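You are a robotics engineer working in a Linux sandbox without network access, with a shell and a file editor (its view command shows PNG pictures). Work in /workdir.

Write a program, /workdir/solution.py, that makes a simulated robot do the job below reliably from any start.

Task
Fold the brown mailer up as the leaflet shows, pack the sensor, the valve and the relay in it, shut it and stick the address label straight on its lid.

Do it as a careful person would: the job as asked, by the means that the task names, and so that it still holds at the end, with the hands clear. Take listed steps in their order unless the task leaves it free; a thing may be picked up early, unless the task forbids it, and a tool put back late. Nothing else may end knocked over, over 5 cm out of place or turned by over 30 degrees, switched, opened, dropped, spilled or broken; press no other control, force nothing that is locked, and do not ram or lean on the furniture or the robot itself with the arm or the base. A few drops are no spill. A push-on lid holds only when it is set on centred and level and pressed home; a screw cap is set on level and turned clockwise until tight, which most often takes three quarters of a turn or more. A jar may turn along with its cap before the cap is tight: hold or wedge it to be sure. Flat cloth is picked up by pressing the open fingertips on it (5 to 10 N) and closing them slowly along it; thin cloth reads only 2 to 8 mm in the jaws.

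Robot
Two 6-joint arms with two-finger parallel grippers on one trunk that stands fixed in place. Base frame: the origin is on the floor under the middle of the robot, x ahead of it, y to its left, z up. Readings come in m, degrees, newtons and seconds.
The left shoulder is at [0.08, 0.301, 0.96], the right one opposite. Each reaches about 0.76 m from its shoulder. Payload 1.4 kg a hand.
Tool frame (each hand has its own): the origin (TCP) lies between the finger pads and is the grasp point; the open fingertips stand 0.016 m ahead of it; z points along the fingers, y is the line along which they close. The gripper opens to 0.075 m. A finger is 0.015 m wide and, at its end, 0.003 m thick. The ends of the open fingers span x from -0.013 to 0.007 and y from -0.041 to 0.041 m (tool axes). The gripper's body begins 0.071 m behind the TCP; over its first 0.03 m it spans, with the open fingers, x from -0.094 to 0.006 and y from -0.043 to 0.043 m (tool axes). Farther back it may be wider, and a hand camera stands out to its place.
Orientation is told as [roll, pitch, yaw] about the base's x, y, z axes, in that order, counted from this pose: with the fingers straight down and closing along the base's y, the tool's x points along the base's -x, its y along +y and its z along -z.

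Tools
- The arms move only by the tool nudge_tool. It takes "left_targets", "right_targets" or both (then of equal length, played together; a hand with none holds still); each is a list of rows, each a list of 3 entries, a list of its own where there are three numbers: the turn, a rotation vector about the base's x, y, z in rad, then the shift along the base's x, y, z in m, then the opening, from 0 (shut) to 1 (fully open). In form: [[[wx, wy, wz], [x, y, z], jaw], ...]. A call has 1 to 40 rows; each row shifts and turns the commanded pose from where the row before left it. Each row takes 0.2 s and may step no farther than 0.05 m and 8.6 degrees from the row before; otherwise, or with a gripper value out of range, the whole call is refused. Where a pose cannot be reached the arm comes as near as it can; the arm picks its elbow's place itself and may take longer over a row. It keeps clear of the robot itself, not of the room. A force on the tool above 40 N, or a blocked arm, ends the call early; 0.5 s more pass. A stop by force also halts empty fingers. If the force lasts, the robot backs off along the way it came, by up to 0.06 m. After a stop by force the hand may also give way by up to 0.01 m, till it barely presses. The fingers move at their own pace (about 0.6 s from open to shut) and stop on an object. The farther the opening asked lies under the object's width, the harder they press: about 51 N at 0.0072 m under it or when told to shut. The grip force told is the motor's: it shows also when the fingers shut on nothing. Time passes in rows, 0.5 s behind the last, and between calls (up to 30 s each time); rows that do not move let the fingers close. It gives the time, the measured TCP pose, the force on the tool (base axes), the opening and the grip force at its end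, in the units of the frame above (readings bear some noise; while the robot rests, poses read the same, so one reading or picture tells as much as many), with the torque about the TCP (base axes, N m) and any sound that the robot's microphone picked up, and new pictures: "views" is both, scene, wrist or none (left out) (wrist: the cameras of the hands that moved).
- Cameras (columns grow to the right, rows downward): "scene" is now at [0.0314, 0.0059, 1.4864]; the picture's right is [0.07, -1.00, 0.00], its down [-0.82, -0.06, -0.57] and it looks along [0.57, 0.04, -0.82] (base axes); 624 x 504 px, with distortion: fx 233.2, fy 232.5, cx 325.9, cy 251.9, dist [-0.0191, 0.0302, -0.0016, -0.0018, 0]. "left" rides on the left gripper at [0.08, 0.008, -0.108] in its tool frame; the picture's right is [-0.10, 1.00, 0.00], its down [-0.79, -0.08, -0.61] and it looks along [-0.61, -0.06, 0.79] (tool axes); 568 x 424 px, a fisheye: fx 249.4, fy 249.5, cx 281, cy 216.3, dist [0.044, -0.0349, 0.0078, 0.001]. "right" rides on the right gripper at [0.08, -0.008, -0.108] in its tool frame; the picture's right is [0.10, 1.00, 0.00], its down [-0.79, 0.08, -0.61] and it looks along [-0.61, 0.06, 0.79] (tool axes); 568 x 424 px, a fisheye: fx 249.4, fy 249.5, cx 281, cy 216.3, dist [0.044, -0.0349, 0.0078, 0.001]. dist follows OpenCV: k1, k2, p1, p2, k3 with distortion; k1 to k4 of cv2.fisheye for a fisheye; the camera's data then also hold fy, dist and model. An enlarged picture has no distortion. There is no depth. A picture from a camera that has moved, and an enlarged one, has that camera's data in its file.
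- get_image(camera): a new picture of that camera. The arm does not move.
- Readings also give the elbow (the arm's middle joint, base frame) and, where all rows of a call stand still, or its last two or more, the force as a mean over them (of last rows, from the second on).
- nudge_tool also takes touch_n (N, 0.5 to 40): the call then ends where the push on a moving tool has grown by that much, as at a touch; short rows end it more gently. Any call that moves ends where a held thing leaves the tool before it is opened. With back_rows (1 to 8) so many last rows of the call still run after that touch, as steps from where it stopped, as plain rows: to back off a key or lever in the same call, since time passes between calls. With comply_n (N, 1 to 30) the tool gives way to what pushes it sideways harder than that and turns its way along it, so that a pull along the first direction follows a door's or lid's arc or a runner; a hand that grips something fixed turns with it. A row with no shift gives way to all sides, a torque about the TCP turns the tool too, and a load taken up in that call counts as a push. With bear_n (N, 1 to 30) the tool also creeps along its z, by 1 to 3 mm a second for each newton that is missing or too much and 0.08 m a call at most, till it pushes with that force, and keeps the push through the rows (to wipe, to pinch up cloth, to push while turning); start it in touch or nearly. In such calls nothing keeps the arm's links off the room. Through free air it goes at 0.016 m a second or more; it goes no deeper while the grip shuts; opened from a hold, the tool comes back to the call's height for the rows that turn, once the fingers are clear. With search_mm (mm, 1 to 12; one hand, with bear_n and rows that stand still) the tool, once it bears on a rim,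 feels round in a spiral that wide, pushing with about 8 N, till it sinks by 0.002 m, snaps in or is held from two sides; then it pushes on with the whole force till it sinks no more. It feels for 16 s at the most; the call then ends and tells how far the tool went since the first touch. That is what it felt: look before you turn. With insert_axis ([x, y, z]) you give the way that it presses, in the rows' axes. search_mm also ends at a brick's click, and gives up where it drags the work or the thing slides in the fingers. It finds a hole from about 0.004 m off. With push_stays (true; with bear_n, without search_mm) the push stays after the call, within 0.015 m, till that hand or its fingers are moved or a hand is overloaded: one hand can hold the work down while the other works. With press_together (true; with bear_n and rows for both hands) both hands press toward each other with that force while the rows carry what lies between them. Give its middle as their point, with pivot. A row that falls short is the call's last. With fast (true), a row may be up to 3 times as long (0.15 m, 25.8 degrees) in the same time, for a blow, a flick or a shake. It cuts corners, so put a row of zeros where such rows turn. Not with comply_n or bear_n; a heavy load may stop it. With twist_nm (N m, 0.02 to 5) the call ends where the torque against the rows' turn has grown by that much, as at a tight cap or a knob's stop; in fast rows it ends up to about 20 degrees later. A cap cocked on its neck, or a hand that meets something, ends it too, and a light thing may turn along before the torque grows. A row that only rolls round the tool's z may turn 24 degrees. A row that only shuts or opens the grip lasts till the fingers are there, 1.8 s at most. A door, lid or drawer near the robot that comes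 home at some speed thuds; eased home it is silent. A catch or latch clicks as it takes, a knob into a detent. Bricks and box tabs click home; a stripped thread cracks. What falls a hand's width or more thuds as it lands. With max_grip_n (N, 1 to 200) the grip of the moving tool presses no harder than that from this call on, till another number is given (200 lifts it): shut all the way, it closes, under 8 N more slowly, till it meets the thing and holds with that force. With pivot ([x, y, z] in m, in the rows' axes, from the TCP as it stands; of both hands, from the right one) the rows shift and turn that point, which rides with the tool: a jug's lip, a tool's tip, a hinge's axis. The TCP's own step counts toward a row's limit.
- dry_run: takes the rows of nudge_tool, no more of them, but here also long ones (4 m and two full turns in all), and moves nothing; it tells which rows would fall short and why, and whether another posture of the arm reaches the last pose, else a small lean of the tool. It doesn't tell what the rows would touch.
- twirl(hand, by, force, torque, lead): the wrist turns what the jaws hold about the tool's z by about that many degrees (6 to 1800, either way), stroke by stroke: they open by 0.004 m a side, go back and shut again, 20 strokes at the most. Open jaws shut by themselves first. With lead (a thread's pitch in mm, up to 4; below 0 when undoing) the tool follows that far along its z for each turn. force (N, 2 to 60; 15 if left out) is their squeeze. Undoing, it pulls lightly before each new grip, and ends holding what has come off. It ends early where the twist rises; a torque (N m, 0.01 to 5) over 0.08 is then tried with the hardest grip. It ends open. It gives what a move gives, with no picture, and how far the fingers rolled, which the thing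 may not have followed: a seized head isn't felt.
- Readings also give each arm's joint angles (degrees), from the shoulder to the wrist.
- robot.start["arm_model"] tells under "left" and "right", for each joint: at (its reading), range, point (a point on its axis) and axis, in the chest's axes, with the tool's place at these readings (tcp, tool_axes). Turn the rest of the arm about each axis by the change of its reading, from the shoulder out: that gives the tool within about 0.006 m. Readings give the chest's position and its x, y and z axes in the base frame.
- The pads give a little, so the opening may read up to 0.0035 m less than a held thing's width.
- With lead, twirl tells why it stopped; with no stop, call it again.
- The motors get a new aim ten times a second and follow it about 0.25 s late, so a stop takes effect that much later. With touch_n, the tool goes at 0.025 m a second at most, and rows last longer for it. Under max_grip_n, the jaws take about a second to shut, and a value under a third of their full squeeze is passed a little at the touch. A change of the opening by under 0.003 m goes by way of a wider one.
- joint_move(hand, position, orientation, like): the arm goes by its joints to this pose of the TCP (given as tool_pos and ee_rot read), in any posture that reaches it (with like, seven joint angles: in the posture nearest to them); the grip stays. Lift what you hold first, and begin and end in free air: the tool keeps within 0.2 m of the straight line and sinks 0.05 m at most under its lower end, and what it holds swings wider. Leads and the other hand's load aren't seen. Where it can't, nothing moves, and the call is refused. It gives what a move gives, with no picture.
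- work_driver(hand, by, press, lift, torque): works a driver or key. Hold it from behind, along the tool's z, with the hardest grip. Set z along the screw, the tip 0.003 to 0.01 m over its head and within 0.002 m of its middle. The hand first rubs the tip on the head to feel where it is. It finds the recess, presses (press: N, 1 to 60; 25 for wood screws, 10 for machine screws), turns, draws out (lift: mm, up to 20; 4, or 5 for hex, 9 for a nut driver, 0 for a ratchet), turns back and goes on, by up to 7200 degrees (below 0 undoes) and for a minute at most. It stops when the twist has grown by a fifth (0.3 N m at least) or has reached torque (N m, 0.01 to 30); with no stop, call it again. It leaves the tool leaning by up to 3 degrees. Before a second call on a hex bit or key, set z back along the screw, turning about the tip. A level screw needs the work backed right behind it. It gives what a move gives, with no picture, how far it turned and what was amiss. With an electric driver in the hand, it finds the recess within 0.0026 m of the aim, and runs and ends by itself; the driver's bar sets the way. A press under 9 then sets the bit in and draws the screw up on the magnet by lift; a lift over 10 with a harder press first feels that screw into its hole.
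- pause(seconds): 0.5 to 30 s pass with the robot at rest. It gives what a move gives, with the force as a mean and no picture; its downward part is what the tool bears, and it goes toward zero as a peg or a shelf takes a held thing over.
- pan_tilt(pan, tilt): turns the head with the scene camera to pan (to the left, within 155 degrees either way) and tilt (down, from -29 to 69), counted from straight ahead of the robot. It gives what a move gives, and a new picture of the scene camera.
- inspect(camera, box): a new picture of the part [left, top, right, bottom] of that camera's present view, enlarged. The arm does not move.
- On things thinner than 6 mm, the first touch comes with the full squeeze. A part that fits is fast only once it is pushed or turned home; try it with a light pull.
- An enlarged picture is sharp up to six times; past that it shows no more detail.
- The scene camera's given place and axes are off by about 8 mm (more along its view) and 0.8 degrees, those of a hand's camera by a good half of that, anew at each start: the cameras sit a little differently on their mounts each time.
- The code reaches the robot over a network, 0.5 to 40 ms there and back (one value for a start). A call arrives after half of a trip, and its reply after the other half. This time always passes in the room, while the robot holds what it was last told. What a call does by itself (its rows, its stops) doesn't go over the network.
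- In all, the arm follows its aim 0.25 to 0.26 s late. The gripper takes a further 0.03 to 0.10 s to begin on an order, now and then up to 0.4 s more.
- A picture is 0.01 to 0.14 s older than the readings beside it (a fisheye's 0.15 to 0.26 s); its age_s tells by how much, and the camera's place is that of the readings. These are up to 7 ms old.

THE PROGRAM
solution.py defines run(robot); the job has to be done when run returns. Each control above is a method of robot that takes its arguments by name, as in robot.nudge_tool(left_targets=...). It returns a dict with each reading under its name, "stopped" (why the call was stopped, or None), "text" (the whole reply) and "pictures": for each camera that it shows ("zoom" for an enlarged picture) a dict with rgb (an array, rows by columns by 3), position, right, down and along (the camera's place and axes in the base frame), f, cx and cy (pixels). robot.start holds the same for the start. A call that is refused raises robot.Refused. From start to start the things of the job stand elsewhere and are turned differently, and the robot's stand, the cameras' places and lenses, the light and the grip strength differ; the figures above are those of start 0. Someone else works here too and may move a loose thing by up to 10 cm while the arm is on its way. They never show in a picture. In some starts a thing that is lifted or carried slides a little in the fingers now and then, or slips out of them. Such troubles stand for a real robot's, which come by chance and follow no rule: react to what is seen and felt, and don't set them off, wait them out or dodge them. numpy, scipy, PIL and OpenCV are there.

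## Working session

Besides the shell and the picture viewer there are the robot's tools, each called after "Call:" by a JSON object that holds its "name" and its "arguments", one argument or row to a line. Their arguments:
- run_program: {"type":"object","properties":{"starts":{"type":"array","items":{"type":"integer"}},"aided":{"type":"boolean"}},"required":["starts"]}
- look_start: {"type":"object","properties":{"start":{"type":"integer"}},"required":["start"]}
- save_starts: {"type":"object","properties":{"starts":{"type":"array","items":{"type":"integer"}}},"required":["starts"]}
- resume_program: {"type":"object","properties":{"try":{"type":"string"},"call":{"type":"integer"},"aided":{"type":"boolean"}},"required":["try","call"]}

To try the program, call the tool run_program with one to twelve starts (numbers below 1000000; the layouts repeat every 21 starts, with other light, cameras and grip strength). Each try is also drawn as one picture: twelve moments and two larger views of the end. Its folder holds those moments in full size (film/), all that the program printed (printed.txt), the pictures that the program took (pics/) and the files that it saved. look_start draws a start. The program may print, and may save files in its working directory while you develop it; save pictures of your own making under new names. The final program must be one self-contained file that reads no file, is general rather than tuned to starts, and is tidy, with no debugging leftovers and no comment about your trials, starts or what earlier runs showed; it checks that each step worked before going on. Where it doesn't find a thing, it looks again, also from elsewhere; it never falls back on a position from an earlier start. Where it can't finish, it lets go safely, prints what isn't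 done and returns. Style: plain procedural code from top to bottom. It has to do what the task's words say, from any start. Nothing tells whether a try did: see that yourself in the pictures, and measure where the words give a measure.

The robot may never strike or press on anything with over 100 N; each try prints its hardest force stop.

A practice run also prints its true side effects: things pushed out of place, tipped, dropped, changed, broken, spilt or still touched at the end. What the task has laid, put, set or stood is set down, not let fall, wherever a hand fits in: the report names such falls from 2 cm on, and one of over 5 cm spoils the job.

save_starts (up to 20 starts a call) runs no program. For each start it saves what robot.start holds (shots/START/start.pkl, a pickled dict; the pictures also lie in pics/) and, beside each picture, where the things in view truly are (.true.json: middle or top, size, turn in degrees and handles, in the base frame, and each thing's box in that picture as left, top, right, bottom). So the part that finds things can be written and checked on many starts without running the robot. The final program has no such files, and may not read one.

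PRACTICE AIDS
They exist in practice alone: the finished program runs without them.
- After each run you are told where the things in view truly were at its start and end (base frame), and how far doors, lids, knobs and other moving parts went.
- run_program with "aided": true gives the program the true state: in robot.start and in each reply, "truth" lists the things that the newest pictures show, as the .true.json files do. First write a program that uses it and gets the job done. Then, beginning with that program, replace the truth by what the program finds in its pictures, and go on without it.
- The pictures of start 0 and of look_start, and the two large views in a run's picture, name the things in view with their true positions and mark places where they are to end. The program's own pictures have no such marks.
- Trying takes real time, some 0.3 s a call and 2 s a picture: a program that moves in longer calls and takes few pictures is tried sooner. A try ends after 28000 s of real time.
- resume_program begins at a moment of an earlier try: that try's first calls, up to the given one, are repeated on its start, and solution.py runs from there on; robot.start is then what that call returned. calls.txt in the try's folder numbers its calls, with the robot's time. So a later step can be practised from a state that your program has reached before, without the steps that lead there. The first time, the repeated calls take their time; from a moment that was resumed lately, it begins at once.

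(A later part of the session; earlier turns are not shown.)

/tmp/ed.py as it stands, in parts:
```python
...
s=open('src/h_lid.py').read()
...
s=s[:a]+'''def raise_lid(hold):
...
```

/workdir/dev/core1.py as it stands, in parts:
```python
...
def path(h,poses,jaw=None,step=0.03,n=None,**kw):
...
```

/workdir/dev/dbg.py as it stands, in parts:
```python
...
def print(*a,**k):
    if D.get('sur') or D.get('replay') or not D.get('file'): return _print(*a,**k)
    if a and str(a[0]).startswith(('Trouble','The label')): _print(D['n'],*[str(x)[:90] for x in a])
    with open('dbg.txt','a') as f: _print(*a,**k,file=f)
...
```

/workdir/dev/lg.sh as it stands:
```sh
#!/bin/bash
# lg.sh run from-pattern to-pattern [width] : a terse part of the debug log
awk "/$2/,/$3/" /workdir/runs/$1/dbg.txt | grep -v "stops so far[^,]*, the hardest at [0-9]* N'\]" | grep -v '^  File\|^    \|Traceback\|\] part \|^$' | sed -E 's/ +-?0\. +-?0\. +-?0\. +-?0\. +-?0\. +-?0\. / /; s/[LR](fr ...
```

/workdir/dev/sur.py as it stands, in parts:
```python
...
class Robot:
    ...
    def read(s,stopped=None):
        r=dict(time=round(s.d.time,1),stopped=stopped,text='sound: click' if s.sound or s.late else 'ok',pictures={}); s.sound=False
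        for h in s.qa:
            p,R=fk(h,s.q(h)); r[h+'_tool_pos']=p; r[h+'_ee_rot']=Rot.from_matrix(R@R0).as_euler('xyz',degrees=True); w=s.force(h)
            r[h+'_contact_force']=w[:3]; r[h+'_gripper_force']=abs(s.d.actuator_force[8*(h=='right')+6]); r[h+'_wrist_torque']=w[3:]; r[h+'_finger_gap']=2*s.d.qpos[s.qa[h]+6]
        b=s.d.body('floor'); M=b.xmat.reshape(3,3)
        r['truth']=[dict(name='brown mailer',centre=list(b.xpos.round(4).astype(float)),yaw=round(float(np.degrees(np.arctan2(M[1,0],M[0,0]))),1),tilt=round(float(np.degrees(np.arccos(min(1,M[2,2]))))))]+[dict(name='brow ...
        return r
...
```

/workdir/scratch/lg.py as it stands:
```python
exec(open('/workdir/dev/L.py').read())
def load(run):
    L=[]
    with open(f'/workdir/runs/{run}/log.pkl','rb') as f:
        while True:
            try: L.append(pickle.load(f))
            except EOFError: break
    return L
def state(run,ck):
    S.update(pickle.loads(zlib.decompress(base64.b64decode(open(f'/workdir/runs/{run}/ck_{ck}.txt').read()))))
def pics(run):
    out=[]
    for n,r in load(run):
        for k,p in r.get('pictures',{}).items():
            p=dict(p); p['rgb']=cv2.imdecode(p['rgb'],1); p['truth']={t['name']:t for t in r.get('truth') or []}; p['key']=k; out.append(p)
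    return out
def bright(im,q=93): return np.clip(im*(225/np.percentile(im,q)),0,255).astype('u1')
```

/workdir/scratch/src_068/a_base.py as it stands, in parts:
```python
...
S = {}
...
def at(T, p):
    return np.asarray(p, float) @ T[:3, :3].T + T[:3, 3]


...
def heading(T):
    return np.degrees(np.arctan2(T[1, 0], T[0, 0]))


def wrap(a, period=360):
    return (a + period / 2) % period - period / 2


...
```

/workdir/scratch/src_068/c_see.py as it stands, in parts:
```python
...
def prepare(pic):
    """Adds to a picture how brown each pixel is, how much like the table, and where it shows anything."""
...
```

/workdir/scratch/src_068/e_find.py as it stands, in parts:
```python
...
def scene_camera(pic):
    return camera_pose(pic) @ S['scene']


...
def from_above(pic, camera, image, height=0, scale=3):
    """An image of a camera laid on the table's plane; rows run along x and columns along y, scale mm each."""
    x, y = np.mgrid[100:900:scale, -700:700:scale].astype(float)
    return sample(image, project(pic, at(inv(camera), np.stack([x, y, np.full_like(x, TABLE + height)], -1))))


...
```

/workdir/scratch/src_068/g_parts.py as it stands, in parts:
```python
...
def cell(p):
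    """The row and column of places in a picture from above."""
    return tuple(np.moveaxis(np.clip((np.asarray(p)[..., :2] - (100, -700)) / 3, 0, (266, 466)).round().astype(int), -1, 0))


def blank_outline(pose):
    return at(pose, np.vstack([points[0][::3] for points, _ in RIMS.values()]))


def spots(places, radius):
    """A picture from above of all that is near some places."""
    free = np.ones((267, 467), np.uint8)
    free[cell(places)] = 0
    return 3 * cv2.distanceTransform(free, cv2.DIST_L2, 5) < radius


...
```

```bash
cd /workdir; cat src/g_parts.py
```

```text
# ---------------------------------------------------------------- the table

def cell(p):
    """The row and column of places in a picture from above."""
    return tuple(np.moveaxis(np.clip((np.asarray(p)[..., :2] - (100, -700)) / 3, 0, (266, 466)).round().astype(int), -1, 0))


def blank_outline(pose):
    return at(pose, np.vstack([points[0][::3] for points, _ in RIMS.values()]))


def spots(places, radius):
    """A picture from above of all that is near some places."""
    free = np.ones((267, 467), np.uint8)
    free[cell(places)] = 0
    return 3 * cv2.distanceTransform(free, cv2.DIST_L2, 5) < radius


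def find_table():
    """The table's front and left edge: the first straight borders outward from the blank."""
    log = np.log(from_above(S['view'], scene_camera(S['view']), S['view']['rgb'][..., 0].astype(np.float32)) + 6)
    log[spots(blank_outline(S['box']), 45)] = np.nan
    row, column = cell(at(S['box'], [0, 50, 0]))

    def border(strip):
        step = strip[2:] - strip[:-2]
        alike = np.maximum((step > 0.055).sum(1), (step < -0.055).sum(1))
        return 3 * np.argmax(np.r_[alike > np.maximum(0.6 * np.isfinite(step).sum(1), 45), True])

    S['front'] = 100 + 3 * (row + 30) - border(log[row + 30::-1, max(column - 130, 0):column + 150])
    first = cell([S['front'] + 30, 0])[0]
    S['edge'] = -700 + 3 * column + border(log[first:first + 150, column:].T)


def on_table(place, inside):
    return S['front'] + inside < place[0] < S['front'] + 680 and S['edge'] - 1000 + inside < place[1] < S['edge'] - inside


def map_room(parts):
    """How far each place is from the things on the table that are neither the blank nor a part."""
    log = np.log(from_above(S['view'], scene_camera(S['view']), S['view']['rgb'].astype(np.float32).mean(2)) + 6)
    busy = abs(cv2.GaussianBlur(log, (0, 0), 1) - cv2.GaussianBlur(log, (0, 0), 2.5)) > 0.05
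    x, y = np.mgrid[100:900:3, -700:700:3]
    busy &= (x > S['front'] + 20) & (y < S['edge'] - 20) & (y > S['edge'] - 970)
    floor = np.mgrid[-230:231:6, -124:300:6].reshape(2, -1).T
    floor = np.c_[floor, 0 * floor[:, 0]][FLAT[floor[:, 1] + 150, floor[:, 0] + 250] > 0]
    busy &= ~spots(at(S['box'], floor), 20) & ~spots([p[:3, 3] for p in parts], 70)
    busy |= np.maximum.accumulate(busy & (x > S['front'] + 460))
    S['room'] = np.minimum(3 * cv2.distanceTransform((~busy).astype(np.uint8), cv2.DIST_L2, 5), 200).round()


# ---------------------------------------------------------------- finding the parts
# A part's own axes: the origin is on the table under the place to grip, x runs along it.

# The height of each part, its width, and its patches from above: colour, middle, length and width.
PARTS = {'valve': (18, 27, [('dark', 28, 28, 26), ('pale', -14, 56, 27)]),
         'relay': (21, 28, [('orange', -2.5, 30, 28), ('dark', 15, 5, 28)]),
         'sensor': (17, 42, [('blue', 0, 50, 42), ('pale', 0, 37, 22)])}


def colours(pic):
    """How blue, orange, dark and pale each pixel is, from 0 to 1, beside the table round it."""
    log = np.log(cv2.GaussianBlur(pic['rgb'].astype(np.float32), (0, 0), 0.6) + 6)
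    grey = (abs(pic['warm']) < 0.1) & (pic['valid'] > 0)
    grey &= log[..., 1] > np.percentile(log[..., 1][grey], 70) - 0.35
    small = cv2.resize(np.dstack([log[..., 1] * grey, grey]).astype(np.float32), None, fx=0.125, fy=0.125, interpolation=cv2.INTER_AREA)
    total, share = np.moveaxis(cv2.resize(cv2.GaussianBlur(small, (0, 0), 4), grey.shape[::-1]), -1, 0)
    light = log[..., 1] - (total + 0.01 * np.median(log[..., 1][grey])) / (share + 0.01)
    redder = log[..., 0] - log[..., 1]
    redder = (redder - np.median(redder[grey])) * pic['valid']
    plain = np.interp(abs(pic['warm']), [0.25, 0.4], [1, 0]) * pic['valid']
    maps = dict(blue=np.interp(pic['warm'], [-0.6, -0.35], [1, 0]) * pic['valid'],
                orange=np.interp(redder, [0.24, 0.31], [0, 1]),
                dark=np.interp(light, [-0.8, -0.5], [1, 0]) * plain, pale=np.interp(light, [-0.2, 0.05], [0, 1]) * plain,
                light=np.exp(light))
    return {k: m.astype(np.float32) for k, m in maps.items()}


def part_picture(name, yaw, foot):
    """The colours of a part as they show on the plane of its top, where its foot appears shifted; 1.5 mm a pixel."""
    patches = PARTS[name][2]
    picture = np.zeros((81, 81), np.uint8)
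    for drop, shown in ((foot, [i for i, p in enumerate(patches) if p[3] > 25]), (0, range(len(patches)))):
        for i in shown:
            _, x, length, width = patches[i]
            top = at(turn(Z, yaw), [(x + a * length / 2, b * width / 2, 0) for a in (1, -1) for b in (1, -1)])[:, :2]
            hull = cv2.convexHull(((np.vstack([top, top + drop])[:, ::-1] / 1.5 + 40) * 8).astype(np.int32))
            cv2.fillConvexPoly(picture, hull, 0 if np.any(drop) and patches[i][0] == 'pale' else i + 1, shift=3)
    return {k: np.isin(picture, [i + 1 for i, p in enumerate(patches) if p[0] == k]).astype(np.float32) for k, *_ in patches}


def valve_ports(light, yaw):
    """How well each place of a picture from above shows the valve's row of three dark ports."""
    x, y = np.mgrid[-60:61:1.5, -60:61:1.5]
    u, v = x * cos(yaw) + y * sin(yaw) + 14, y * cos(yaw) - x * sin(yaw)
    body = ((abs(u) < 24) & (abs(v) < 11)).astype(np.float32)
    ports = np.interp(np.hypot(wrap(u, 16.8), v), [3.5, 6.5], [0, 1])
    ports = (body * (ports - ports[body > 0].mean())).astype(np.float32)
    total, squares, fit = (cv2.matchTemplate(a, b, cv2.TM_CCORR) for a, b in ((light, body), (light ** 2, body), (light, ports)))
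    return fit / np.linalg.norm(ports) / np.sqrt((squares - total ** 2 / body.sum()).clip(0) + 2)


def without_fingers(h):
    """A picture of a hand's camera, in which the open fingers do not count."""
    pic = picture(h)
    finger = np.vstack([FINGER_EDGE, [(7, 52, -24), (7, 67, -46), (7, 67, -62), (7, 40, -62), (-96, 40, -62), (-72, 67, -46)]])
    for points in (finger, finger * [1, -1, 1], [(x, y, z) for x in (-96, 7) for y in (-50, 0, 50) for z in (-62, -110)]):
        hull = cv2.convexHull(project(pic, at(inv(S[h]['mount']), points)).astype(np.int32))
        cv2.fillConvexPoly(pic['valid'], hull, 0)
    pic['valid'] = cv2.erode(pic['valid'], np.ones((9, 9), np.uint8))
    return pic


def see_part(name, pic, camera, least, near=None):
    """The pose of a part in a picture, where it fits at least so well; or None."""
    height, _, patches = PARTS[name]
    maps = colours(pic)
    _, _, boxes, middles = cv2.connectedComponentsWithStats((from_above(pic, camera, maps[patches[0][0]], height) > 0.5).astype(np.uint8))
    places = [np.array([100 + 3 * i, -700 + 3 * j]) for (*_, area), (j, i) in zip(boxes, middles) if 20 < area < 500]
    if near is not None:
        places = [p for p in places + [near[:2, 3]] if np.linalg.norm(p - near[:2, 3]) < 130]
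    found = [(least, None)]
    for place in [np.r_[p, TABLE + height] for p in places if on_table(p, 20)]:
        x, y = np.mgrid[-105:106:1.5, -105:106:1.5]
        px = project(pic, at(inv(camera), place + np.stack([x, y, 0 * x], -1)))
        seen = {k: sample(m, px) for k, m in maps.items()}
        foot = (camera[:2, 3] - place[:2]) * height / (camera[2, 3] - TABLE)

        def fit(yaw):
            score = 0
            for k, shape in part_picture(name, yaw, foot).items():
                weight, rim = (0.4, 0) if k == 'pale' else (1, 4)
                shape = shape - 0.6 * (cv2.dilate(shape, np.ones((2 * rim + 1, 2 * rim + 1))) - shape)
                worth = np.sqrt(shape.clip(0).sum())
                score = score + np.dstack([cv2.matchTemplate(seen[k], shape, cv2.TM_CCORR) / worth, np.full((61, 61), worth)]) * weight
            score = score[..., 0] / score[..., 1]
            _, best, _, (j, i) = cv2.minMaxLoc(0.35 * score + 0.5 * valve_ports(seen['light'], yaw) if name == 'valve' else score)
            return best, place[0] + 1.5 * (i - 30), place[1] + 1.5 * (j - 30), yaw

        rough = max(fit(yaw) for yaw in range(0, 360, 15))[3]
        best, x, y, yaw = max(fit(rough + d) for d in range(-9, 10, 3))
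        debug('part', name, round(best, 2), round(x), round(y), yaw)
        found.append((best, flat_pose(x, y, yaw)))
    return max(found, key=lambda f: f[0])[1]


def find_parts(*names):
    """Finds parts with the scene camera: on the left first, then all over the table with the arms aside."""
    missing = list(names)
    for least in (0.52, 0.4):
        for x, y, half in ((480, 270, 340), (480, 330, 300), (450, 0, 250), (480, -300, 320), (680, 150, 300)):
            pic = enlarged([x, y, TABLE], half)
            for name in list(missing):
                part = see_part(name, pic, scene_camera(pic), least)
                if part is not None:
                    S['parts'][name] = part
                    missing.remove(name)
            if not missing:
                return
            travel(**{h: [aside(h)] for h in SIDE})
    raise Failed('the %s is not to be seen' % missing[0])


# ---------------------------------------------------------------- carrying the parts

HAND = np.array([(x, y, z) for x in (-96, -45, 7) for y in (-48, 48) for z in (-62, -84)] + [(0, -42, 16), (0, 42, 16)]
                + [(x, 0, -120) for x in (50, 80, 105)] + [(x, y, z) for x in (-80, -10) for y in (-35, 35) for z in (-140, -200, -260)])
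GRIP = 13.5  # how high over its foot a part is gripped
SLOTS = {'valve': (-48, 8, 19), 'relay': (48, 6, -19), 'sensor': (0, 6, 0)}  # where each lies in the box, and how the hand leans there


def gripping(pose, slant, up=0, **more):
    """The way of fingers that have a part between them; they slant along its x axis."""
    return aim([0, 0, GRIP + up], [sin(slant), 0, -cos(slant)], Y, [0, 0, 8], frame=pose, **more)


def unhindered(h, ways):
    """Whether a hand passes these ways clear of the standing box, the feeder, the leaflet and what stands beside the table."""
    path = [ways[0]] + [w for a, b in zip(ways, ways[1:]) for w in between(h, a, {**b, 'free': True}, 45)]
    points = np.vstack([at(w['pose'], HAND) for w in path])
    x, y, z = at(inv(S['box']), points).T
    near_box = (abs(x) < 105) & (abs(y) < 72) & (z < 85) | (abs(x) < 150) & (y > 50) & (y < 110) & (z < 260)
    crowded = (S['room'][cell(points)] < 6) & (z < np.where(points[:, 0] > S['front'] + 480, 300, 90))
    beside = (points[:, 1] > S['edge'] + 20) & (points[:, 0] > S['front'] + 160) & (z < 260)
    return all(leeway(h, w['pose']) > 4 for w in ways) and not np.any(crowded | beside | near_box & (S['folds'].get('back', 0) > 45))


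def route_to(goal, slant):
    """The ways that take a held part over its place; into the box they lead over the left wall."""
    if goal[2, 3] < TABLE + 1:
        return [gripping(goal, slant, 60)]
    level = S['box'] @ flat_pose(0, 0, 90, 0)
    return [gripping(S['box'] @ flat_pose(-215, -10, 90, 0), slant, 90), gripping(level @ shift(0, -at(inv(S['box']), goal[:3, 3])[0], 0), slant, 90)]


def plan_grip(name, goal):
    """The hand, the part's pose as the jaws will turn it, and the slant, with which it can go to a goal; or None."""
    boxed = goal[2, 3] > TABLE + 1
    options = [(abs(skew) + abs(slant - (35 if boxed else 15)) / 2 + 25 * (spin % 180 > 0) + 60 * (h == 'right'), h, spin + skew, slant)
               for h in (['left'] if boxed else SIDE) for spin in range(0, 360, 90 if name == 'relay' and not boxed else 180)
               for skew in (0, 12, -12, 24, -24) for slant in (range(30, 46, 5) if boxed else range(0, 61, 10))]
    for _, h, spin, slant in sorted(options):
        part = S['parts'][name] @ turn(Z, spin)
        ways = [ready(h), gripping(part, slant, 60), gripping(part, slant), gripping(part, slant, 60)] + route_to(goal, slant)[:1]
        if unhindered(h, ways + [gripping(goal, slant)] * (not boxed)):
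            return h, part, slant


def drag_part(name, goal):
    """Drags a part that cannot be gripped toward a goal, with shut fingers on the far half of its top."""
    toward = unit((goal - S['parts'][name])[:3, 3] * [1, 1, 0])
    place = S['parts'][name][:3, 3] - 6 * toward
    length = np.clip(np.linalg.norm(goal[:2, 3] - place[:2]), 40, 110)
    radial = np.degrees(np.arctan2(place[1] - 300, place[0] - 60))
    for swing, slant, roll in itertools.product((0, -25, 25, -50, 50), (30, 40, 50, 57, 64), (0, 60, -60, 90, -90)):
        frame = flat_pose(*place[:2], radial + swing)
        fingers, pull = np.array([sin(slant), 0, -cos(slant)]), frame[:3, :3].T @ toward
        ways = [aim(along * pull + (PARTS[name][0] + up) * Z, fingers, at(turn(fingers, roll), Y), [6 * cos(roll), 0, 16],
                    force * (0.5 * pull * (along > 0) - Z), frame, jaw=0)
                for along, up, force in ((50, 80, 0), (0, 20, 0), (0, 0, 0), (0, 0, 4), (5, 0, 4), (length, 0, 4), (length, 0, 0), (length + 10, 60, 0))]
        if unhindered('left', [ready('left')] + ways):
            debug('drag', swing, slant, roll)
            travel(left=[ready('left')] + ways[:2])
            settle('left', close=2)
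            move(step=10, left=ways[2:4])
            rep('left')
            move(step=10, left=ways[4:])
            travel(left=[ready('left')])
            return
    raise Failed('the %s is out of reach' % name)


def come_over(name, goal):
    """Brings a hand over a part and follows the part if it has moved; returns the grip, or None where there is none."""
    for _ in range(3):
        plan = plan_grip(name, goal)
        if plan is None:
            return None
        h, part, slant = plan
        debug('carry', name, h, slant, round(heading(part)))
        travel(**{h: [ready(h), gripping(part, slant, 60, jaw=OPEN)]})
        seen = see_part(name, without_fingers(h), hand_camera(h), 0.39, part)
        debug('seen', None if seen is None else ((inv(S['parts'][name]) @ seen)[:2, 3], round(wrap(heading(seen) - heading(S['parts'][name]), 180))))
        if seen is not None and np.linalg.norm((seen - part)[:2, 3]) < 15 and abs(wrap(heading(seen) - heading(S['parts'][name]), 180)) < 25:
            return h, shift(*(seen - part)[:2, 3], 0) @ part, slant
        travel(**{h: [ready(h), parked(h)]})
        find_parts(name)
    plan = plan_grip(name, goal)
    if plan is not None:
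        travel(**{plan[0]: [ready(plan[0]), gripping(*plan[1:], 60, jaw=OPEN)]})
    return plan


def lower(h, goal, slant):
    """Lowers a held part onto its place, and tries a little to each side where it lands on something."""
    for aside in (0, 7, -7):
        place = goal @ shift(0, aside, 0)
        move(step=12, **{h: [gripping(place, slant, 30)]})
        settle(h, close=3, tries=2)
        move(step=6, **{h: [gripping(place, slant), gripping(place, slant, force=-Z)]})
        rep(h, 'down')
        if miss(h)[2] < 8:
            break
    move(rest=2, **{h: [gripping(place, slant, jaw=gap(h) + 8)]})
    S['carried'] = None
    move(step=12, **{h: [gripping(place, slant, 25)]})


def carry(name, goal):
    """Picks a part up and sets it down at a goal; tells whether it got there."""
    plan = come_over(name, goal)
    if plan is None:
        return False
    h, part, slant = plan
    width = PARTS[name][1]
    move(step=12, **{h: [gripping(part, slant, 30, jaw=width + 30), gripping(part, slant, 12)]})
    settle(h, close=3, tries=1)
    move(step=5, **{h: [gripping(part, slant)]})
    move(rest=3, **{h: [gripping(part, slant, jaw=0)]})
    S['carried'] = plan
    rep(h, 'grip')
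    move(step=15, **{h: [gripping(part, slant, 60)]})
    route = route_to(goal, slant)
    for passed, w in enumerate(route + [None]):
        if gap(h) < 10:
            S['carried'] = None
            travel(**{h: [S[h]['way']] + route[:passed][::-1] + [ready(h)]})
            return False
        if w:
            travel(**{h: [w]})
    lower(h, goal, slant)
    move(step=15, **{h: route[-1:]})
    travel(**{h: route[::-1] + [ready(h)]})
    return True


def free_place(name, taken):
    """A pose near the left arm, away from the places that are taken."""
    others = [p[:3, 3] for other, p in S['parts'].items() if other != name]
    x, y = np.mgrid[100:900:3, -700:700:3]
    free = ~taken & (S['room'] > 70) & (x > S['front'] + 60) & (y < S['edge'] - 55) & (np.hypot(x - 60, y - 300) < 620)
    for p in others:
        free &= np.hypot((x - p[0]) / 105, (y - p[1]) / 85) > 1
    if not free.any():
        raise Failed('there is no room for the %s' % name)
    best = np.argmin(np.where(free, np.hypot(x - 520, y - 330), 1e9))
    return flat_pose(x.flat[best], y.flat[best], 0)


def put_aside(name, taken):
    """Sets a part down near the left arm, or drags it closer where there is no grip for that."""
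    goal = free_place(name, taken)
    if plan_grip(name, goal) is None:
        drag_part(name, goal)
    else:
        carry(name, goal)


def clear_away(taken):
    """Takes the parts off the places that the blank and the hands need."""
    for _ in range(10):
        name = next((name for name, part in S['parts'].items() if taken[cell(part[:3, 3])]), None)
        if name is None:
            return
        put_aside(name, cv2.dilate(taken.astype(np.uint8), np.ones((7, 7))) > 0)
        park()
        find_parts(*PARTS)
    raise Failed('the parts cannot be cleared away')


def in_box(part):
    x, y, _ = at(inv(S['box']), part[:3, 3])
    return abs(x) < 85 and abs(y) < 58


def pack(name):
    """Lays a part in its place in the box."""
    x, y, lean = SLOTS[name]
    for _ in range(6):
        find_parts(name)
        if in_box(S['parts'][name]):
            return
        goal = S['box'] @ flat_pose(x, y, 90, CARD + abs(lean) / 5) @ turn(X, lean, GRIP * Z)
        if plan_grip(name, goal) is None:
            put_aside(name, spots(area(S['box'], 170, -130, 400), 60))
            done = False
        else:
            done = carry(name, goal)
        check(5, lid=4)
        pic = enlarged(at(S['box'], [0, 0, 20]), 200)
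        part = see_part(name, pic, scene_camera(pic), 0.4, goal)
        debug('packed', name, done, None if part is None else (at(inv(S['box']), part[:3, 3])[:2], round(heading(inv(S['box']) @ part))), parts_truth())
        if done and part is not None and in_box(part):
            S['parts'][name] = part
            return
    raise Failed('the %s cannot be packed' % name)


# ---------------------------------------------------------------- bringing the blank into place

MIDDLE = shift(0, 35, 0)  # the point round which it is turned


def area(pose, half, near, far):
    """Points all over an oblong before the mailer's pose."""
    return at(pose, [(x, y, 0) for x in np.linspace(-half, half, half // 6) for y in np.linspace(near, far, (far - near) // 12)])


def crowding(points, wanted):
    return np.sum((wanted - S['room'][cell(points)]).clip(0) ** 2, -1) / wanted ** 2


def work_pose():
    """Where the blank can be folded with room for the hands, and with the fewest parts in the way."""
    def cost(pose):
        x, y = pose[:2, 3]
        hands = np.vstack([area(pose, 320, -55, 85), area(pose, 190, -85, 200)])
        return 30 * crowding(hands, 10) + 10 * crowding(blank_outline(pose), 10) + abs(y) + 3 * max(y + 400 - S['edge'], 0) - x

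    return min((flat_pose(max(x, S['front'] + 78), y, -90) for x in (383, 389, 395) for y in range(-100, 141, 10)), key=cost)


def swept_by(route):
    """The blank's outline at the stations of a route of (x, y, yaw) of its middle."""
    stations = np.vstack([np.linspace(a, b, 10) for a, b in zip(route, route[1:])])
    outline = blank_outline(inv(MIDDLE))[::2, :2] @ [1, 1j]
    points = outline * np.exp(1j * np.radians(stations[:, 2:])) + (stations[:, :2] @ [1, 1j])[:, None]
    return np.stack([points.real, points.imag], -1)


def station(pose):
    return np.array([*(pose @ MIDDLE)[:2, 3], heading(pose)])


def plan_route(goal):
    """The route to a pose that keeps the blank off the feeder and the leaflet, straight or by way of a place to turn."""
    def cost(route):
        swept = swept_by(route)
        left = max(swept[..., 1].max() + 150 - S['edge'], 0)
        return 5 * crowding(swept, 18).max() + left / 10 + len(route) + abs(np.diff(route, axis=0)).sum() / 100

    a, b = station(S['box']), station(goal)
    short = wrap(b[2] - a[2])
    routes = []
    for spin in [short] + [short - 360 * np.sign(short)] * bool(abs(short) > 100):
        end = np.r_[b[:2], a[2] + spin]
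        routes += [np.array([a, end])] + [np.array([a] + [(x, y, a[2] + t * spin) for t in turns] + [end])
                                         for x in range(int(b[0]) - 30, int(b[0]) + 60, 30) for y in range(-120, 151, 30)
                                         for turns in ([0], [0.5], [1], [0, 1])]
    return min(routes, key=cost)


def solid_spot(point):
    """The nearest place on the flat blank that is clear of its edges, creases and slots."""
    plain = cv2.dilate(FLAT, np.ones((33, 39))) == cv2.erode(FLAT, np.ones((33, 39)))
    places = np.argwhere(plain & (FLAT > 0))[:, ::-1] - (250, 150)
    return places[np.linalg.norm(places - point[:2], axis=1).argmin()]


def slide(goal):
    """Drags the blank toward (x, y, yaw) with the shut fingers of both hands, turning it by 50 degrees at the most."""
    start = station(S['box'])
    spin = wrap(goal[2] - start[2])
    path = np.r_[goal[:2] - start[:2], spin] / (abs(spin) // 50 + 1)

    def pressing(h, t, down, drag=0):
        s = SIDE[h]
        spot = solid_spot(at(MIDDLE @ turn(Z, -start[2] - 0.5 * path[2]), [0, 100 * s, 0]))
        places = [at(flat_pose(*(start + u * path)) @ inv(MIDDLE), [*spot, CARD + 1]) for u in (t, t + 0.01)]
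        radial = (places[0] - [60, 300 * s, 0]) * [1, 1, 0]
        fingers = unit(radial) * np.clip((np.linalg.norm(radial) - 420) / 250, 0, 0.8) - Z
        return aim(places[0], fingers, at(turn(Z, (t - 0.5) * path[2]), Y), frame=np.eye(4), jaw=0,
                   force=down * (drag * unit(places[1] - places[0]) - Z))

    travel(**{h: [shifted(pressing(h, 0, 0), 90 * Z, jaw=0), shifted(pressing(h, 0, 0), 20 * Z)] for h in SIDE})
    move(step=8, **{h: [pressing(h, 0, 0), pressing(h, 0, 7)] for h in SIDE})
    move(step=15, rest=1, **{h: [pressing(h, t, 7, 0.55) for t in np.linspace(0, 1, 6)] for h in SIDE})
    lift(left=0, right=0)
    S['box'] = flat_pose(*(start + path)) @ inv(MIDDLE)
    park()
    look(moved=25, half=330)


def slide_to(stop, slack):
    for _ in range(7):
        off = stop - station(S['box'])
        if max(np.linalg.norm(off[:2]) / 12, abs(wrap(off[2])) / 3.5) < slack:
            return
        slide(stop)
    raise Failed('the blank does not slide into place')


def place_blank():
    """Clears the parts away and slides the blank to where it is to be folded."""
    goal = S['place'] = work_pose()
    route = plan_route(goal)
    debug('route', route)
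    later = S['later'] = shutting_pose(goal)
    hands = np.vstack([area(goal, 285, -45, 20), area(goal, 170, -130, 125), area(later, 165, -130, 400), blank_outline(goal)])
    clear_away(spots(swept_by(route), 55) | spots(hands, 50))
    for stop in route[1:-1]:
        slide_to(stop, 2)
    slide_to(route[-1], 1)


def shutting_pose(pose):
    """Where the box is packed and shut."""
    x = max(418, S['front'] + 72)
    y = min(range(-100, 141, 10), key=lambda y: 30 * crowding(area(flat_pose(x, y, -90), 125, -85, 85), 10) + abs(y - np.interp(pose[1, 3], [20, 60], [-30, 10])))
    return flat_pose(x, y, -90)


def drag_box(goal):
    """Takes the box to a pose by its front wall."""
    for _ in range(3):
        if np.linalg.norm((goal - S['box'])[:2, 3]) < 10 and abs(wrap(heading(goal) - heading(S['box']))) < 2.5:
            return
        h = 'left' if S['box'][1, 3] > 60 else 'right'
        hold = on_front_wall(h, 0)
        travel(**{h: [idle(hold, 90, jaw=36), idle(hold, 45)]})
        move(step=12, **{h: [hold] + [{**hold, 'jaw': 0}] * 4})
        pull = 0.6 * unit((goal - S['box'])[:3, 3])
        S['box'] = goal
        move(step=10, rest=1, **{h: [{**on_front_wall(h, 0), 'force': pull}]})
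        lift(90, **{h: 36})
        park()
        look(moved=8, unsure={'lid': 4})


def on_front_wall(h, down):
    return aim([-30 * SIDE[h], -61, 42], [0.45 * SIDE[h], 0, -1], SIDE[h] * Y, force=-down * Z)
```

```bash
cd /workdir; cat dev/L.py; cat > scratch/t.py <<'E'
exec(open('/workdir/scratch/lg.py').read())
import glob,os
rows=[]
for d in sorted(glob.glob('runs/06[568]_start*')):
    run=os.path.basename(d)
    if not os.path.exists(d+'/ck_02.txt'): continue
    state(run,'01'); 
    L=[]
    with open(d+'/log.pkl','rb') as f:
        for i in range(int(open(d+'/ck_01.n').read())): L.append(pickle.load(f))
    p=[r['pictures']['scene'] for n,r in L if 'scene' in (r.get('pictures') or {})][-1]
    p=dict(p); p['rgb']=cv2.imdecode(p['rgb'],1); S['view']=prepare(p)
    log = np.log(from_above(S['view'], scene_camera(S['view']), S['view']['rgb'][..., 0].astype(np.float32)) + 6)
    log[spots(blank_outline(S['box']), 45)] = np.nan
    row, column = cell(at(S['box'], [0, 50, 0]))
    r0=cell([S['front'],0])[0]
    prof=np.nanmedian((log[2:]-log[:-2])[r0-15:r0+10, max(column - 130, 0):column + 150],1)
    old=S['front']; k=prof.argmax(); new=100+3*(r0-15+k+1)+12
    state(run,'02')
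    rows.append((int(run.split('start')[1])%21,run,old,new,S['place'][:2,3],(prof*100).round().astype(int).tolist()))
for r in sorted(rows,key=lambda r:(r[3],r[0])): print(*r[:5], r[5] if r[3]>320 else '')
E
python3 scratch/t.py 2>&1 | grep -v Warn
```

```text
import glob,pickle,time,sys,json
for f in sorted(glob.glob('/workdir/src/[a-y]_*.py'))+['/workdir/dev/dbg.py']: exec(compile(open(f).read(),f,'exec'))
np.set_printoptions(precision=2,suppress=True,linewidth=200)
5 068_start5 202 202 [383. -30.] 
14 068_start35 202 202 [383.   0.] 
16 065_start16 205 205 [383.  50.] 
18 065_start18 205 205 [383.  30.] 
7 066_start7 208 208 [383.  30.] 
16 068_start37 208 208 [383.  40.] 
18 068_start39 193 208 [383.  30.] 
3 065_start3 244 250 [395.   0.] 
6 068_start27 238 250 [395.   0.] 
11 066_start11 244 250 [395.   0.] 
11 068_start32 253 250 [395.   0.] 
0 066_start0 253 253 [383.  80.] 
0 068_start0 247 253 [383.  80.] 
3 068_start24 247 253 [395.   0.] 
6 065_start6 247 253 [395.   0.] 
12 068_start33 247 253 [395.   0.] 
2 065_start2 259 256 [395. 130.] 
4 065_start4 253 256 [395.   0.] 
4 066_start4 250 256 [395.   0.] 
2 066_start2 259 259 [395. 130.] 
2 068_start23 262 259 [395. 130.] 
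9 066_start9 253 262 [395. -30.] 
1 066_start1 256 265 [395.   0.] 
15 065_start15 292 298 [395. -30.] 
15 066_start15 292 298 [395. -30.] 
17 066_start17 289 298 [395. -30.] 
8 065_start8 295 301 [395.   0.] 
8 068_start29 304 301 [395.   0.] 
19 066_start19 292 301 [395. -30.] 
13 065_start13 307 307 [395.   0.] 
13 066_start13 307 307 [395.   0.] 
10 068_start31 346 343 [424.   0.] [-2, -2, -2, -2, -4, -5, -5, 2, 34, 47, 15, -1, -14, -23, -10, 1, 0, 0, 0, 0, 0, 0, 0, 0, 0]
10 065_start10 358 352 [436.   0.] [-1, -2, -2, -4, 1, 2, 2, 22, 50, 29, 5, -2, -8, -5, -1, 0, 0, 0, 0, 0, 0, 0, 0, 0, 0]
```

```bash
cd /workdir; for d in runs/06[568]_start*; do echo -n "$(basename $d): "; grep -h '\] edge ' $d/dbg.txt | awk '{printf "%s %s %.0f; ", $3,$4,$5}' | sed 's/front_//g'; echo; done; dev/lg.sh 068_start31 'CHECKPOINT 03' 'CHECKPOINT 05' 160
```

```text
065_start10: 
065_start13: 
065_start15: 
065_start16: 
065_start17: 
065_start18: 
065_start19: 
065_start2: 
065_start3: 
065_start4: 
065_start6: 
065_start8: 
066_start0: front 0.44 92; earL 0.52 -42; earL 0.49 92; earR 0.51 -42; earR 0.38 92; 
066_start1: front 0.38 86; earL 0.44 -39; earL 0.41 93; earR 0.33 -40; earR 0.35 93; 
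066_start11: front 0.27 86; earL 0.37 -39; earL 0.27 92; earR 0.27 -39; earR 0.29 93; 
066_start13: front 0.42 86; earL 0.54 -39; earL 0.44 93; earR 0.43 -39; earR 0.36 92; 
066_start15: front 0.29 92; earL 0.41 -42; earL 0.3 92; earR 0.28 -42; earR 0.25 92; 
066_start17: front 0.19 90; earL 0.37 -42; earL 0.22 92; earR 0.21 -42; earR 0.21 92; 
066_start19: front 0.28 92; earL 0.44 -42; earL 0.32 92; earR 0.33 -42; earR 0.33 93; 
066_start2: front 0.19 92; earL 0.23 -44; earL 0.15 92; earR 0.18 -45; earR 0.18 92; 
066_start4: front 0.44 90; earL 0.53 -40; earL 0.57 93; earR 0.42 -42; earR 0.41 92; 
066_start5: 
066_start7: front 0.51 84; earL 0.5 -36; earL 0.52 93; earR 0.41 -38; earR 0.45 90; 
066_start9: front 0.3 84; earL 0.37 -39; earL 0.27 93; earR 0.26 -39; earR 0.25 93; 
068_start0: front 0.4 88; earL 0.54 -40; earL 0.5 93; earR 0.45 -39; earR 0.44 92; 
068_start23: front 0.24 78; front 0.18 96; earL 0.22 -46; earL 0.12 92; earR 0.04 -45; earR 0.17 90; 
068_start24: front 0.22 88; earL 0.25 -39; earL 0.19 93; earR 0.19 -40; earR 0.21 90; 
068_start27: front 0.29 92; earL 0.43 -42; earL 0.37 93; earR 0.3 -42; earR 0.29 92; 
068_start29: front 0.2 92; earL 0.28 -44; earL 0.22 92; earR 0.23 -42; earR 0.22 93; 
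068_start31: front 0.01 86; earL 0.02 -39; earL 0.02 90; earR 0.01 -39; earR 0.02 90; 
068_start32: front 0.22 92; earL 0.31 -42; earL 0.24 92; earR 0.26 -42; earR 0.22 92; 
068_start33: front 0.53 90; earL 0.53 -40; earL 0.52 93; earR 0.46 -42; earR 0.4 92; 
068_start35: front 0.2 92; earL 0.28 -42; earL 0.18 92; earR 0.2 -42; earR 0.18 92; 
068_start37: front 0.26 86; earL 0.33 -40; earL 0.24 93; earR 0.21 -40; earR 0.23 92; 
068_start39: front 0.45 92; earL 0.53 -42; earL 0.45 92; earR 0.4 -42; earR 0.41 90; 
068_start5: front 0.3 92; earL 0.42 -42; earL 0.3 90; earR 0.27 -42; earR 0.26 92; 
CHECKPOINT 03 call 82 t 159.3
 done: the left back ear
[85] pinch 2.1 [ 1.1 -1.3 0.8] | box[3. 4. 2.] y-1 t0
[86] tilted [-1.5 -1.4 1.3] | front=11 Rfrontear=1 back=2 box[ 2. -10. 43.] y0 t35
[90] look [0.8 2.3 0.3] {'front': 11} 0.8 | Rfrontear=1 box[4. 7. 2.] y0 t0
[93] look left [ 1.6 -0.6 0. ] [ 0.2 0.4 0.5 0.6 -0.3 0.3] 0.78 | front=1 Rfrontear=1 box[3. 4. 2.] y-0 t0
[100] 178 [-14.6 -12.9 -8.6] | Rfrontear=1 box[2. 5. 1.] y-1 t0
[101] 178b [-15.6 -12.4 -9. ] | box[2. 5. 1.] y-1 t0
[105] look [-1.5 1. -0.1] {'front': 86, 'front_earL': -39, 'front_earR': -39} 0.71 | Rfrontear=1 box[2. 5. 1.] y-1 t0
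[105] edge front 0.01 86.0 | Rfrontear=1 box[3. 4. 1.] y-1 t0
CHECKPOINT 04 call 105 t 220.8
 done: the front wall
[108] look right [ 2.4 -1.5 -0.5] [ 0.4 0.6 2.7 0.3 -0.1 -0.4] 0.96 | box[3. 4. 1.] y-1 t0
[110] in [-4.7 -3.1 -0. ] | box[1. 6. 2.] y-1 t0
[115] catch True [ 3.1 -3.1 -9.8] | Rbackear=28 box[1. 6. 2.] y-1 t0
[121] look [-2.5 1.8 0.4] {'back_earR': 94} 0.67 | Rfrontear=1 box[1. 6. 1.] y-1 t0
CHECKPOINT 05 call 121 t 255.1
```

```bash
cd /workdir; cat > scratch/t.py <<'E'
exec(open('/workdir/scratch/lg.py').read())
import glob,os
for d in sorted(glob.glob('runs/06[68]_start*')):
    run=os.path.basename(d); o=[]
    for ck in ('02','03','04','05','06','07','08','09','10','11','16','17','18','19'):
        if not os.path.exists(d+'/ck_%s.txt'%ck): continue
        state(run,ck); T=S['box']; P=S['place']
        o.append('%s:%d,%d,%d'%(ck,*(T-P)[:2,3],wrap(heading(T)-heading(P))))
    print(run[:3],run[9:],' '.join(o))
E
python3 scratch/t.py 2>&1 | grep -v Warn
```

```text
066 0 02:2,0,1 03:2,0,1 04:6,-3,0 05:7,-3,0 06:4,-1,0 07:-1,-2,0 08:-15,6,1 09:-2,13,-1 10:-6,15,-1 11:-5,-2,0 16:-5,-6,1 17:-9,-5,1 18:-17,-8,0 19:-28,-3,3
066 1 02:6,-2,3 03:6,-2,3 04:10,-4,3 05:10,-4,3 06:6,-3,3 07:3,-4,3 08:0,-4,2 09:4,-15,0 10:0,-15,0 11:-1,1,0 16:0,4,-1 17:-4,5,-1 18:-6,4,-1 19:-19,14,-3
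066 11 02:9,0,1 03:9,0,1 04:13,0,1 05:13,0,1 06:9,0,2 07:5,0,2 08:0,0,3 09:11,-12,0 10:6,-10,1 11:-5,2,1 16:-1,6,0 17:-6,8,1 18:-9,7,1 19:-20,15,1
066 13 02:2,-1,0 03:2,-1,0 04:6,-1,0 05:6,-1,0 06:4,-1,0 07:0,-2,0 08:-5,-2,0 09:1,-18,-8 10:-2,-16,-7 11:-1,-4,0 16:3,-4,1 17:2,-4,0 18:-3,-7,-1 19:-12,-1,0
066 15 02:0,-2,0 03:1,-2,0 04:5,-3,0 05:6,-2,0 06:2,0,0 07:-1,-2,-1 08:-6,-2,0 09:-3,-13,-2 10:-5,-11,0 11:-3,1,0 16:0,0,0 17:-4,2,1 18:-11,0,0 19:-22,7,1
066 17 02:1,-1,0 03:1,0,0 04:2,-2,0 05:2,-2,0 06:-1,0,1 07:-8,-2,0 08:-13,-4,0 09:-11,-17,-9 10:-17,-13,-8 11:-1,0,0 16:0,0,2 17:-2,1,3 18:-6,0,3 19:-21,9,3
066 19 02:4,-5,0 03:4,-5,0 04:9,-6,0 05:9,-6,0 06:5,-4,1 07:1,-6,0 08:-2,-5,0 09:6,-13,0 10:2,-11,1 11:-1,1,0 16:1,0,1 17:-1,0,2 18:-5,0,1 19:-16,7,0
066 2 02:2,-3,-1 03:2,-3,-1 04:8,0,-2 05:8,0,-2 06:6,0,-2 07:6,0,-2 08:2,0,-3 09:-1,16,3 10:-3,15,1 11:1,0,0 16:4,4,-2 17:0,6,-2 18:0,5,-2 19:-4,9,-1
066 4 02:6,-11,2 03:7,-10,2 04:11,-15,2 05:11,-15,2 06:10,-14,3 07:4,-15,2 08:7,-16,1 09:16,-34,-2 10:8,-31,-1 11:0,0,0 16:0,-2,2 17:-1,-2,1 18:-9,-3,2 19:-26,5,3
066 5 
066 7 02:6,0,0 03:6,0,0 04:6,0,0 05:5,0,0 06:1,0,0 07:-3,-1,0 08:-13,0,1 09:-2,-6,2 10:-7,-5,3 11:-4,0,0 16:0,1,0 17:-2,2,0 18:-7,1,0 19:-17,7,0
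066 9 02:4,2,-1 03:4,2,-1 04:7,0,-1 05:7,0,-1 06:4,0,-1 07:1,0,-1 08:-4,2,-1 09:1,-3,-1 10:-2,-2,-1 11:-2,0,0 16:0,0,0 17:-3,1,0 18:-7,0,0 19:-20,11,0
068 0 02:5,-3,1 03:5,-3,1 04:9,-6,0 05:9,-6,0 06:7,-5,1 07:2,-6,0 08:-7,-9,0 09:2,-2,-3 10:0,0,-3 11:-6,-3,-1 16:-3,-7,1 17:-7,-6,2 18:-15,-9,1 19:-26,-3,4
068 23 02:0,-7,-3 03:0,-7,-3 04:-10,4,-1 05:-10,4,-1 06:-11,4,-2 07:-13,4,-2 08:-16,4,-2 09:-13,15,-1 10:-15,14,-2 11:0,-3,0 16:4,-2,-2 17:0,-1,-2 18:3,-2,-2 19:-11,12,-7
068 24 02:2,-1,0 03:2,-1,0 04:10,-3,0 05:10,-3,0 06:5,-2,0 07:3,-3,0 08:-3,-5,0 09:8,-10,2 10:5,-11,3 11:-1,0,0 16:-1,2,0 17:-4,4,0 18:-8,3,0 19:-20,8,1
068 27 02:0,-5,0 03:0,-5,0 04:8,-12,4 05:6,-13,5 06:1,-10,7 07:-6,-10,10 08:-12,-9,13
068 29 02:4,-9,1 03:4,-8,1 04:8,-9,1 05:8,-9,1 06:4,-8,1 07:0,-10,0 08:-5,-10,1 09:1,-17,1 10:-3,-15,3 11:-5,0,0 16:-2,2,0 17:-7,4,0 18:-12,2,0 19:-26,13,0
068 31 02:1,2,0 03:1,1,0 04:3,0,1 05:4,1,1 06:16,7,1 07:24,3,0 08:23,2,0
068 32 02:9,0,1 03:8,0,1 04:12,0,0 05:13,-1,0 06:7,0,0 07:6,0,0 08:-1,-1,1 09:9,-10,4 10:1,-10,4 11:-5,2,0 16:-1,6,0 17:-7,8,0 18:-12,6,0 19:-25,15,0
068 33 02:3,1,1 03:3,1,1 04:7,-1,1 05:7,-1,1 06:4,0,2 07:-1,-1,2 08:-1,-2,1 09:3,-9,0 10:-3,-4,0 11:-6,2,1 16:-7,3,4 17:-12,4,5 18:-20,3,5 19:-40,8,16
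068 35 02:2,-3,0 03:2,-3,0 04:5,-2,0 05:5,-2,0 06:0,-1,1 07:-7,-2,0 08:-14,-4,0 09:-17,-19,-7 10:-25,-16,-6 11:-4,0,0 16:-1,2,-1 17:-5,3,-1 18:-10,2,-1 19:-25,12,0
068 37 02:-4,4,2 03:-3,4,2 04:-1,5,2 05:-1,4,2 06:-6,6,3 07:-14,4,2 08:-24,0,1 09:-13,9,0 10:-19,10,-1 11:-3,-2,0 16:6,0,0 17:3,1,0 18:-4,0,0 19:-20,11,0
068 39 02:1,1,0 03:1,1,0 04:5,0,-1 05:5,0,-1 06:1,0,-1 07:-4,0,-1 08:-9,1,-1 09:0,-7,-2 10:-10,-4,-1 11:0,-2,0 16:0,-3,1 17:0,-2,1 18:-6,-4,0 19:-18,1,4
068 5 02:1,-5,0 03:1,-5,0 04:4,-6,0 05:4,-6,0 06:-2,-4,0 07:-6,-6,-1 08:-16,-5,0 09:-9,-15,0 10:-13,-15,0 11:-6,4,0 16:-5,8,-2 17:-12,10,0 18:-16,9,-2 19:-27,17,0
```

```bash
cd /workdir; dev/lg.sh 068_start23 'CHECKPOINT 03' 'CHECKPOINT 04' 330 | head -40; grep -h "178" runs/06[68]_*/dbg.txt | grep '\] 178' | cut -c1-60 | awk '{$1="";print}' | paste - - - | column -t | head -20
```

```text
CHECKPOINT 03 call 110 t 177.6
 done: the left back ear
[113] pinch 2.0 [ 2. -0.2 -1. ] | box[-1. -7. 1.] y0 t0
[114] tilted [-0.8 -3.2 -2.6] | front=39 back=-3 Router=2 box[ -2. -21. 39.] y0 t39
[118] look [-1. 3. 0.3] {'front': 11} 0.9 | front=12 box[-2. -4. 2.] y0 t0
[121] look left [-0.5 -1.6 -0.2] [ 0.4 -0.1 2. -0.3 -0.6 0.2] 0.94 | front=12 box[-1. -7. 2.] y-0 t0
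 ! 126 ['stopped in row 4 (left hand): the force on the tool passed its limit at 40 N (the readings are from after the stop); ']
 ! 129 ['stopped in row 26 (right hand): the arm was blocked; ']
 ! 130 ['stopped in row 3 (right hand): the arm was blocked; ']
 ! 131 ['stopped in row 3 (right hand): the arm was blocked; ']
<run_path>.Failed: a move ended short: stopped in row 3 (right hand): the arm was blocked; 
 | front=160 Lfrontear=-77 Rfrontear=-77 box[-1. -3. 1.] y-1 t0
Trouble: a move ended short: stopped in row 3 (right hand): the arm was blocked; 
[135] look [-7. 23.5 -5.6] {'front': 80, 'front_earL': -25, 'front_earR': -40} 0.91 | Lfrontear=-41 front=92 Rfrontear=-41 box[-8. 17. 2.] y-6 t0
[141] look [ 2. -3.2 0.1] {'lid': 0} 0.9 | Lfrontear=-41 front=90 box[ 1. -9. 2.] y-0 t0
[144] look left [ 0.2 0.3 -0.1] [-1.9 1.1 7.8 0.2 -0.7 1.1] 0.74 | front=90 Lfrontear=-41 Rfrontear=-41 box[-1. -6. 2.] y-0 t0
 ! 150 ['stopped in row 23 (left hand): the force on the tool passed its limit at 40 N (the readings are from after the stop); ']
 ! 151 ['stopped in row 3 (left hand): the force on the tool passed its limit at 40 N (the readings are from after the stop); ']
 ! 152 ['stopped in row 3 (left hand): the force on the tool passed its limit at 42 N (the readings are from after the stop); ']
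<run_path>.Failed: a move ended short: stopped in row 3 (left hand): the force on the tool passed its limit at 42 N (the readings are from after the stop); 
 | front=161 Lfrontear=-79 Rfrontear=-79 box[-1. -6. 1.] y-0 t0
Trouble: a move ended short: stopped in row 3 (left hand): the force on the tool passed its limit at 42 N (the readings are from after the stop); 
[156] look [-3.9 5.9 -2.9] {'front': 94, 'front_earL': -43, 'front_earR': -45} 0.95 | Lfrontear=-44 front=96 Rfrontear=-44 box[-5. -0. 2.] y-3 t0
[159] look left [ 0.6 -1.8 -0.3] [ 0.5 0.1 2.9 -0.6 -0.8 0.4] 0.83 | front=96 Lfrontear=-44 Rfrontear=-44 box[-1. -6. 2.] y-0 t0
[165] 178 [-3. 23.2 -0.7] | front=157 Lfrontear=-68 Rfrontear=-68 box[-1. -4. 1.] y0 t0
[169] look [ -3. -11.3 1.4] {'front': 81, 'front_earL': -43, 'front_earR': -41} 0.94 | Lfrontear=-41 front=79 Rfrontear=-41 box[ -4. -17. 2.] y1 t1
[169] edge front 0.24 78.5 | Lfrontear=-41 front=79 Rfrontear=-41 box[-1. -6. 2.] y-0 t1
[172] look left [ 0.1 -1.1 -0.4] [ 0.3 0. 2.8 -0.5 -1. 0.4] 0.9 | front=79 Lfrontear=-41 Rfrontear=-41 box[-1. -6. 2.] y-0 t1
[178] 178 [0.2 6. 9.5] | front=162 Lfrontear=-79 Rfrontear=-79 box[-1. -5. 1.] y0 t0
[182] look [-0. 0.9 0.4] {'front': 91, 'front_earL': -42, 'front_earR': -45} 0.94 | Lfrontear=-45 front=96 box[-1. -5. 1.] y0 t0
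[182] edge front 0.18 95.5 | Lfrontear=-45 front=96 box[-1. -6. 1.] y-0 t0
CHECKPOINT 04 call 182 t 359.1bash: column: command not found
```

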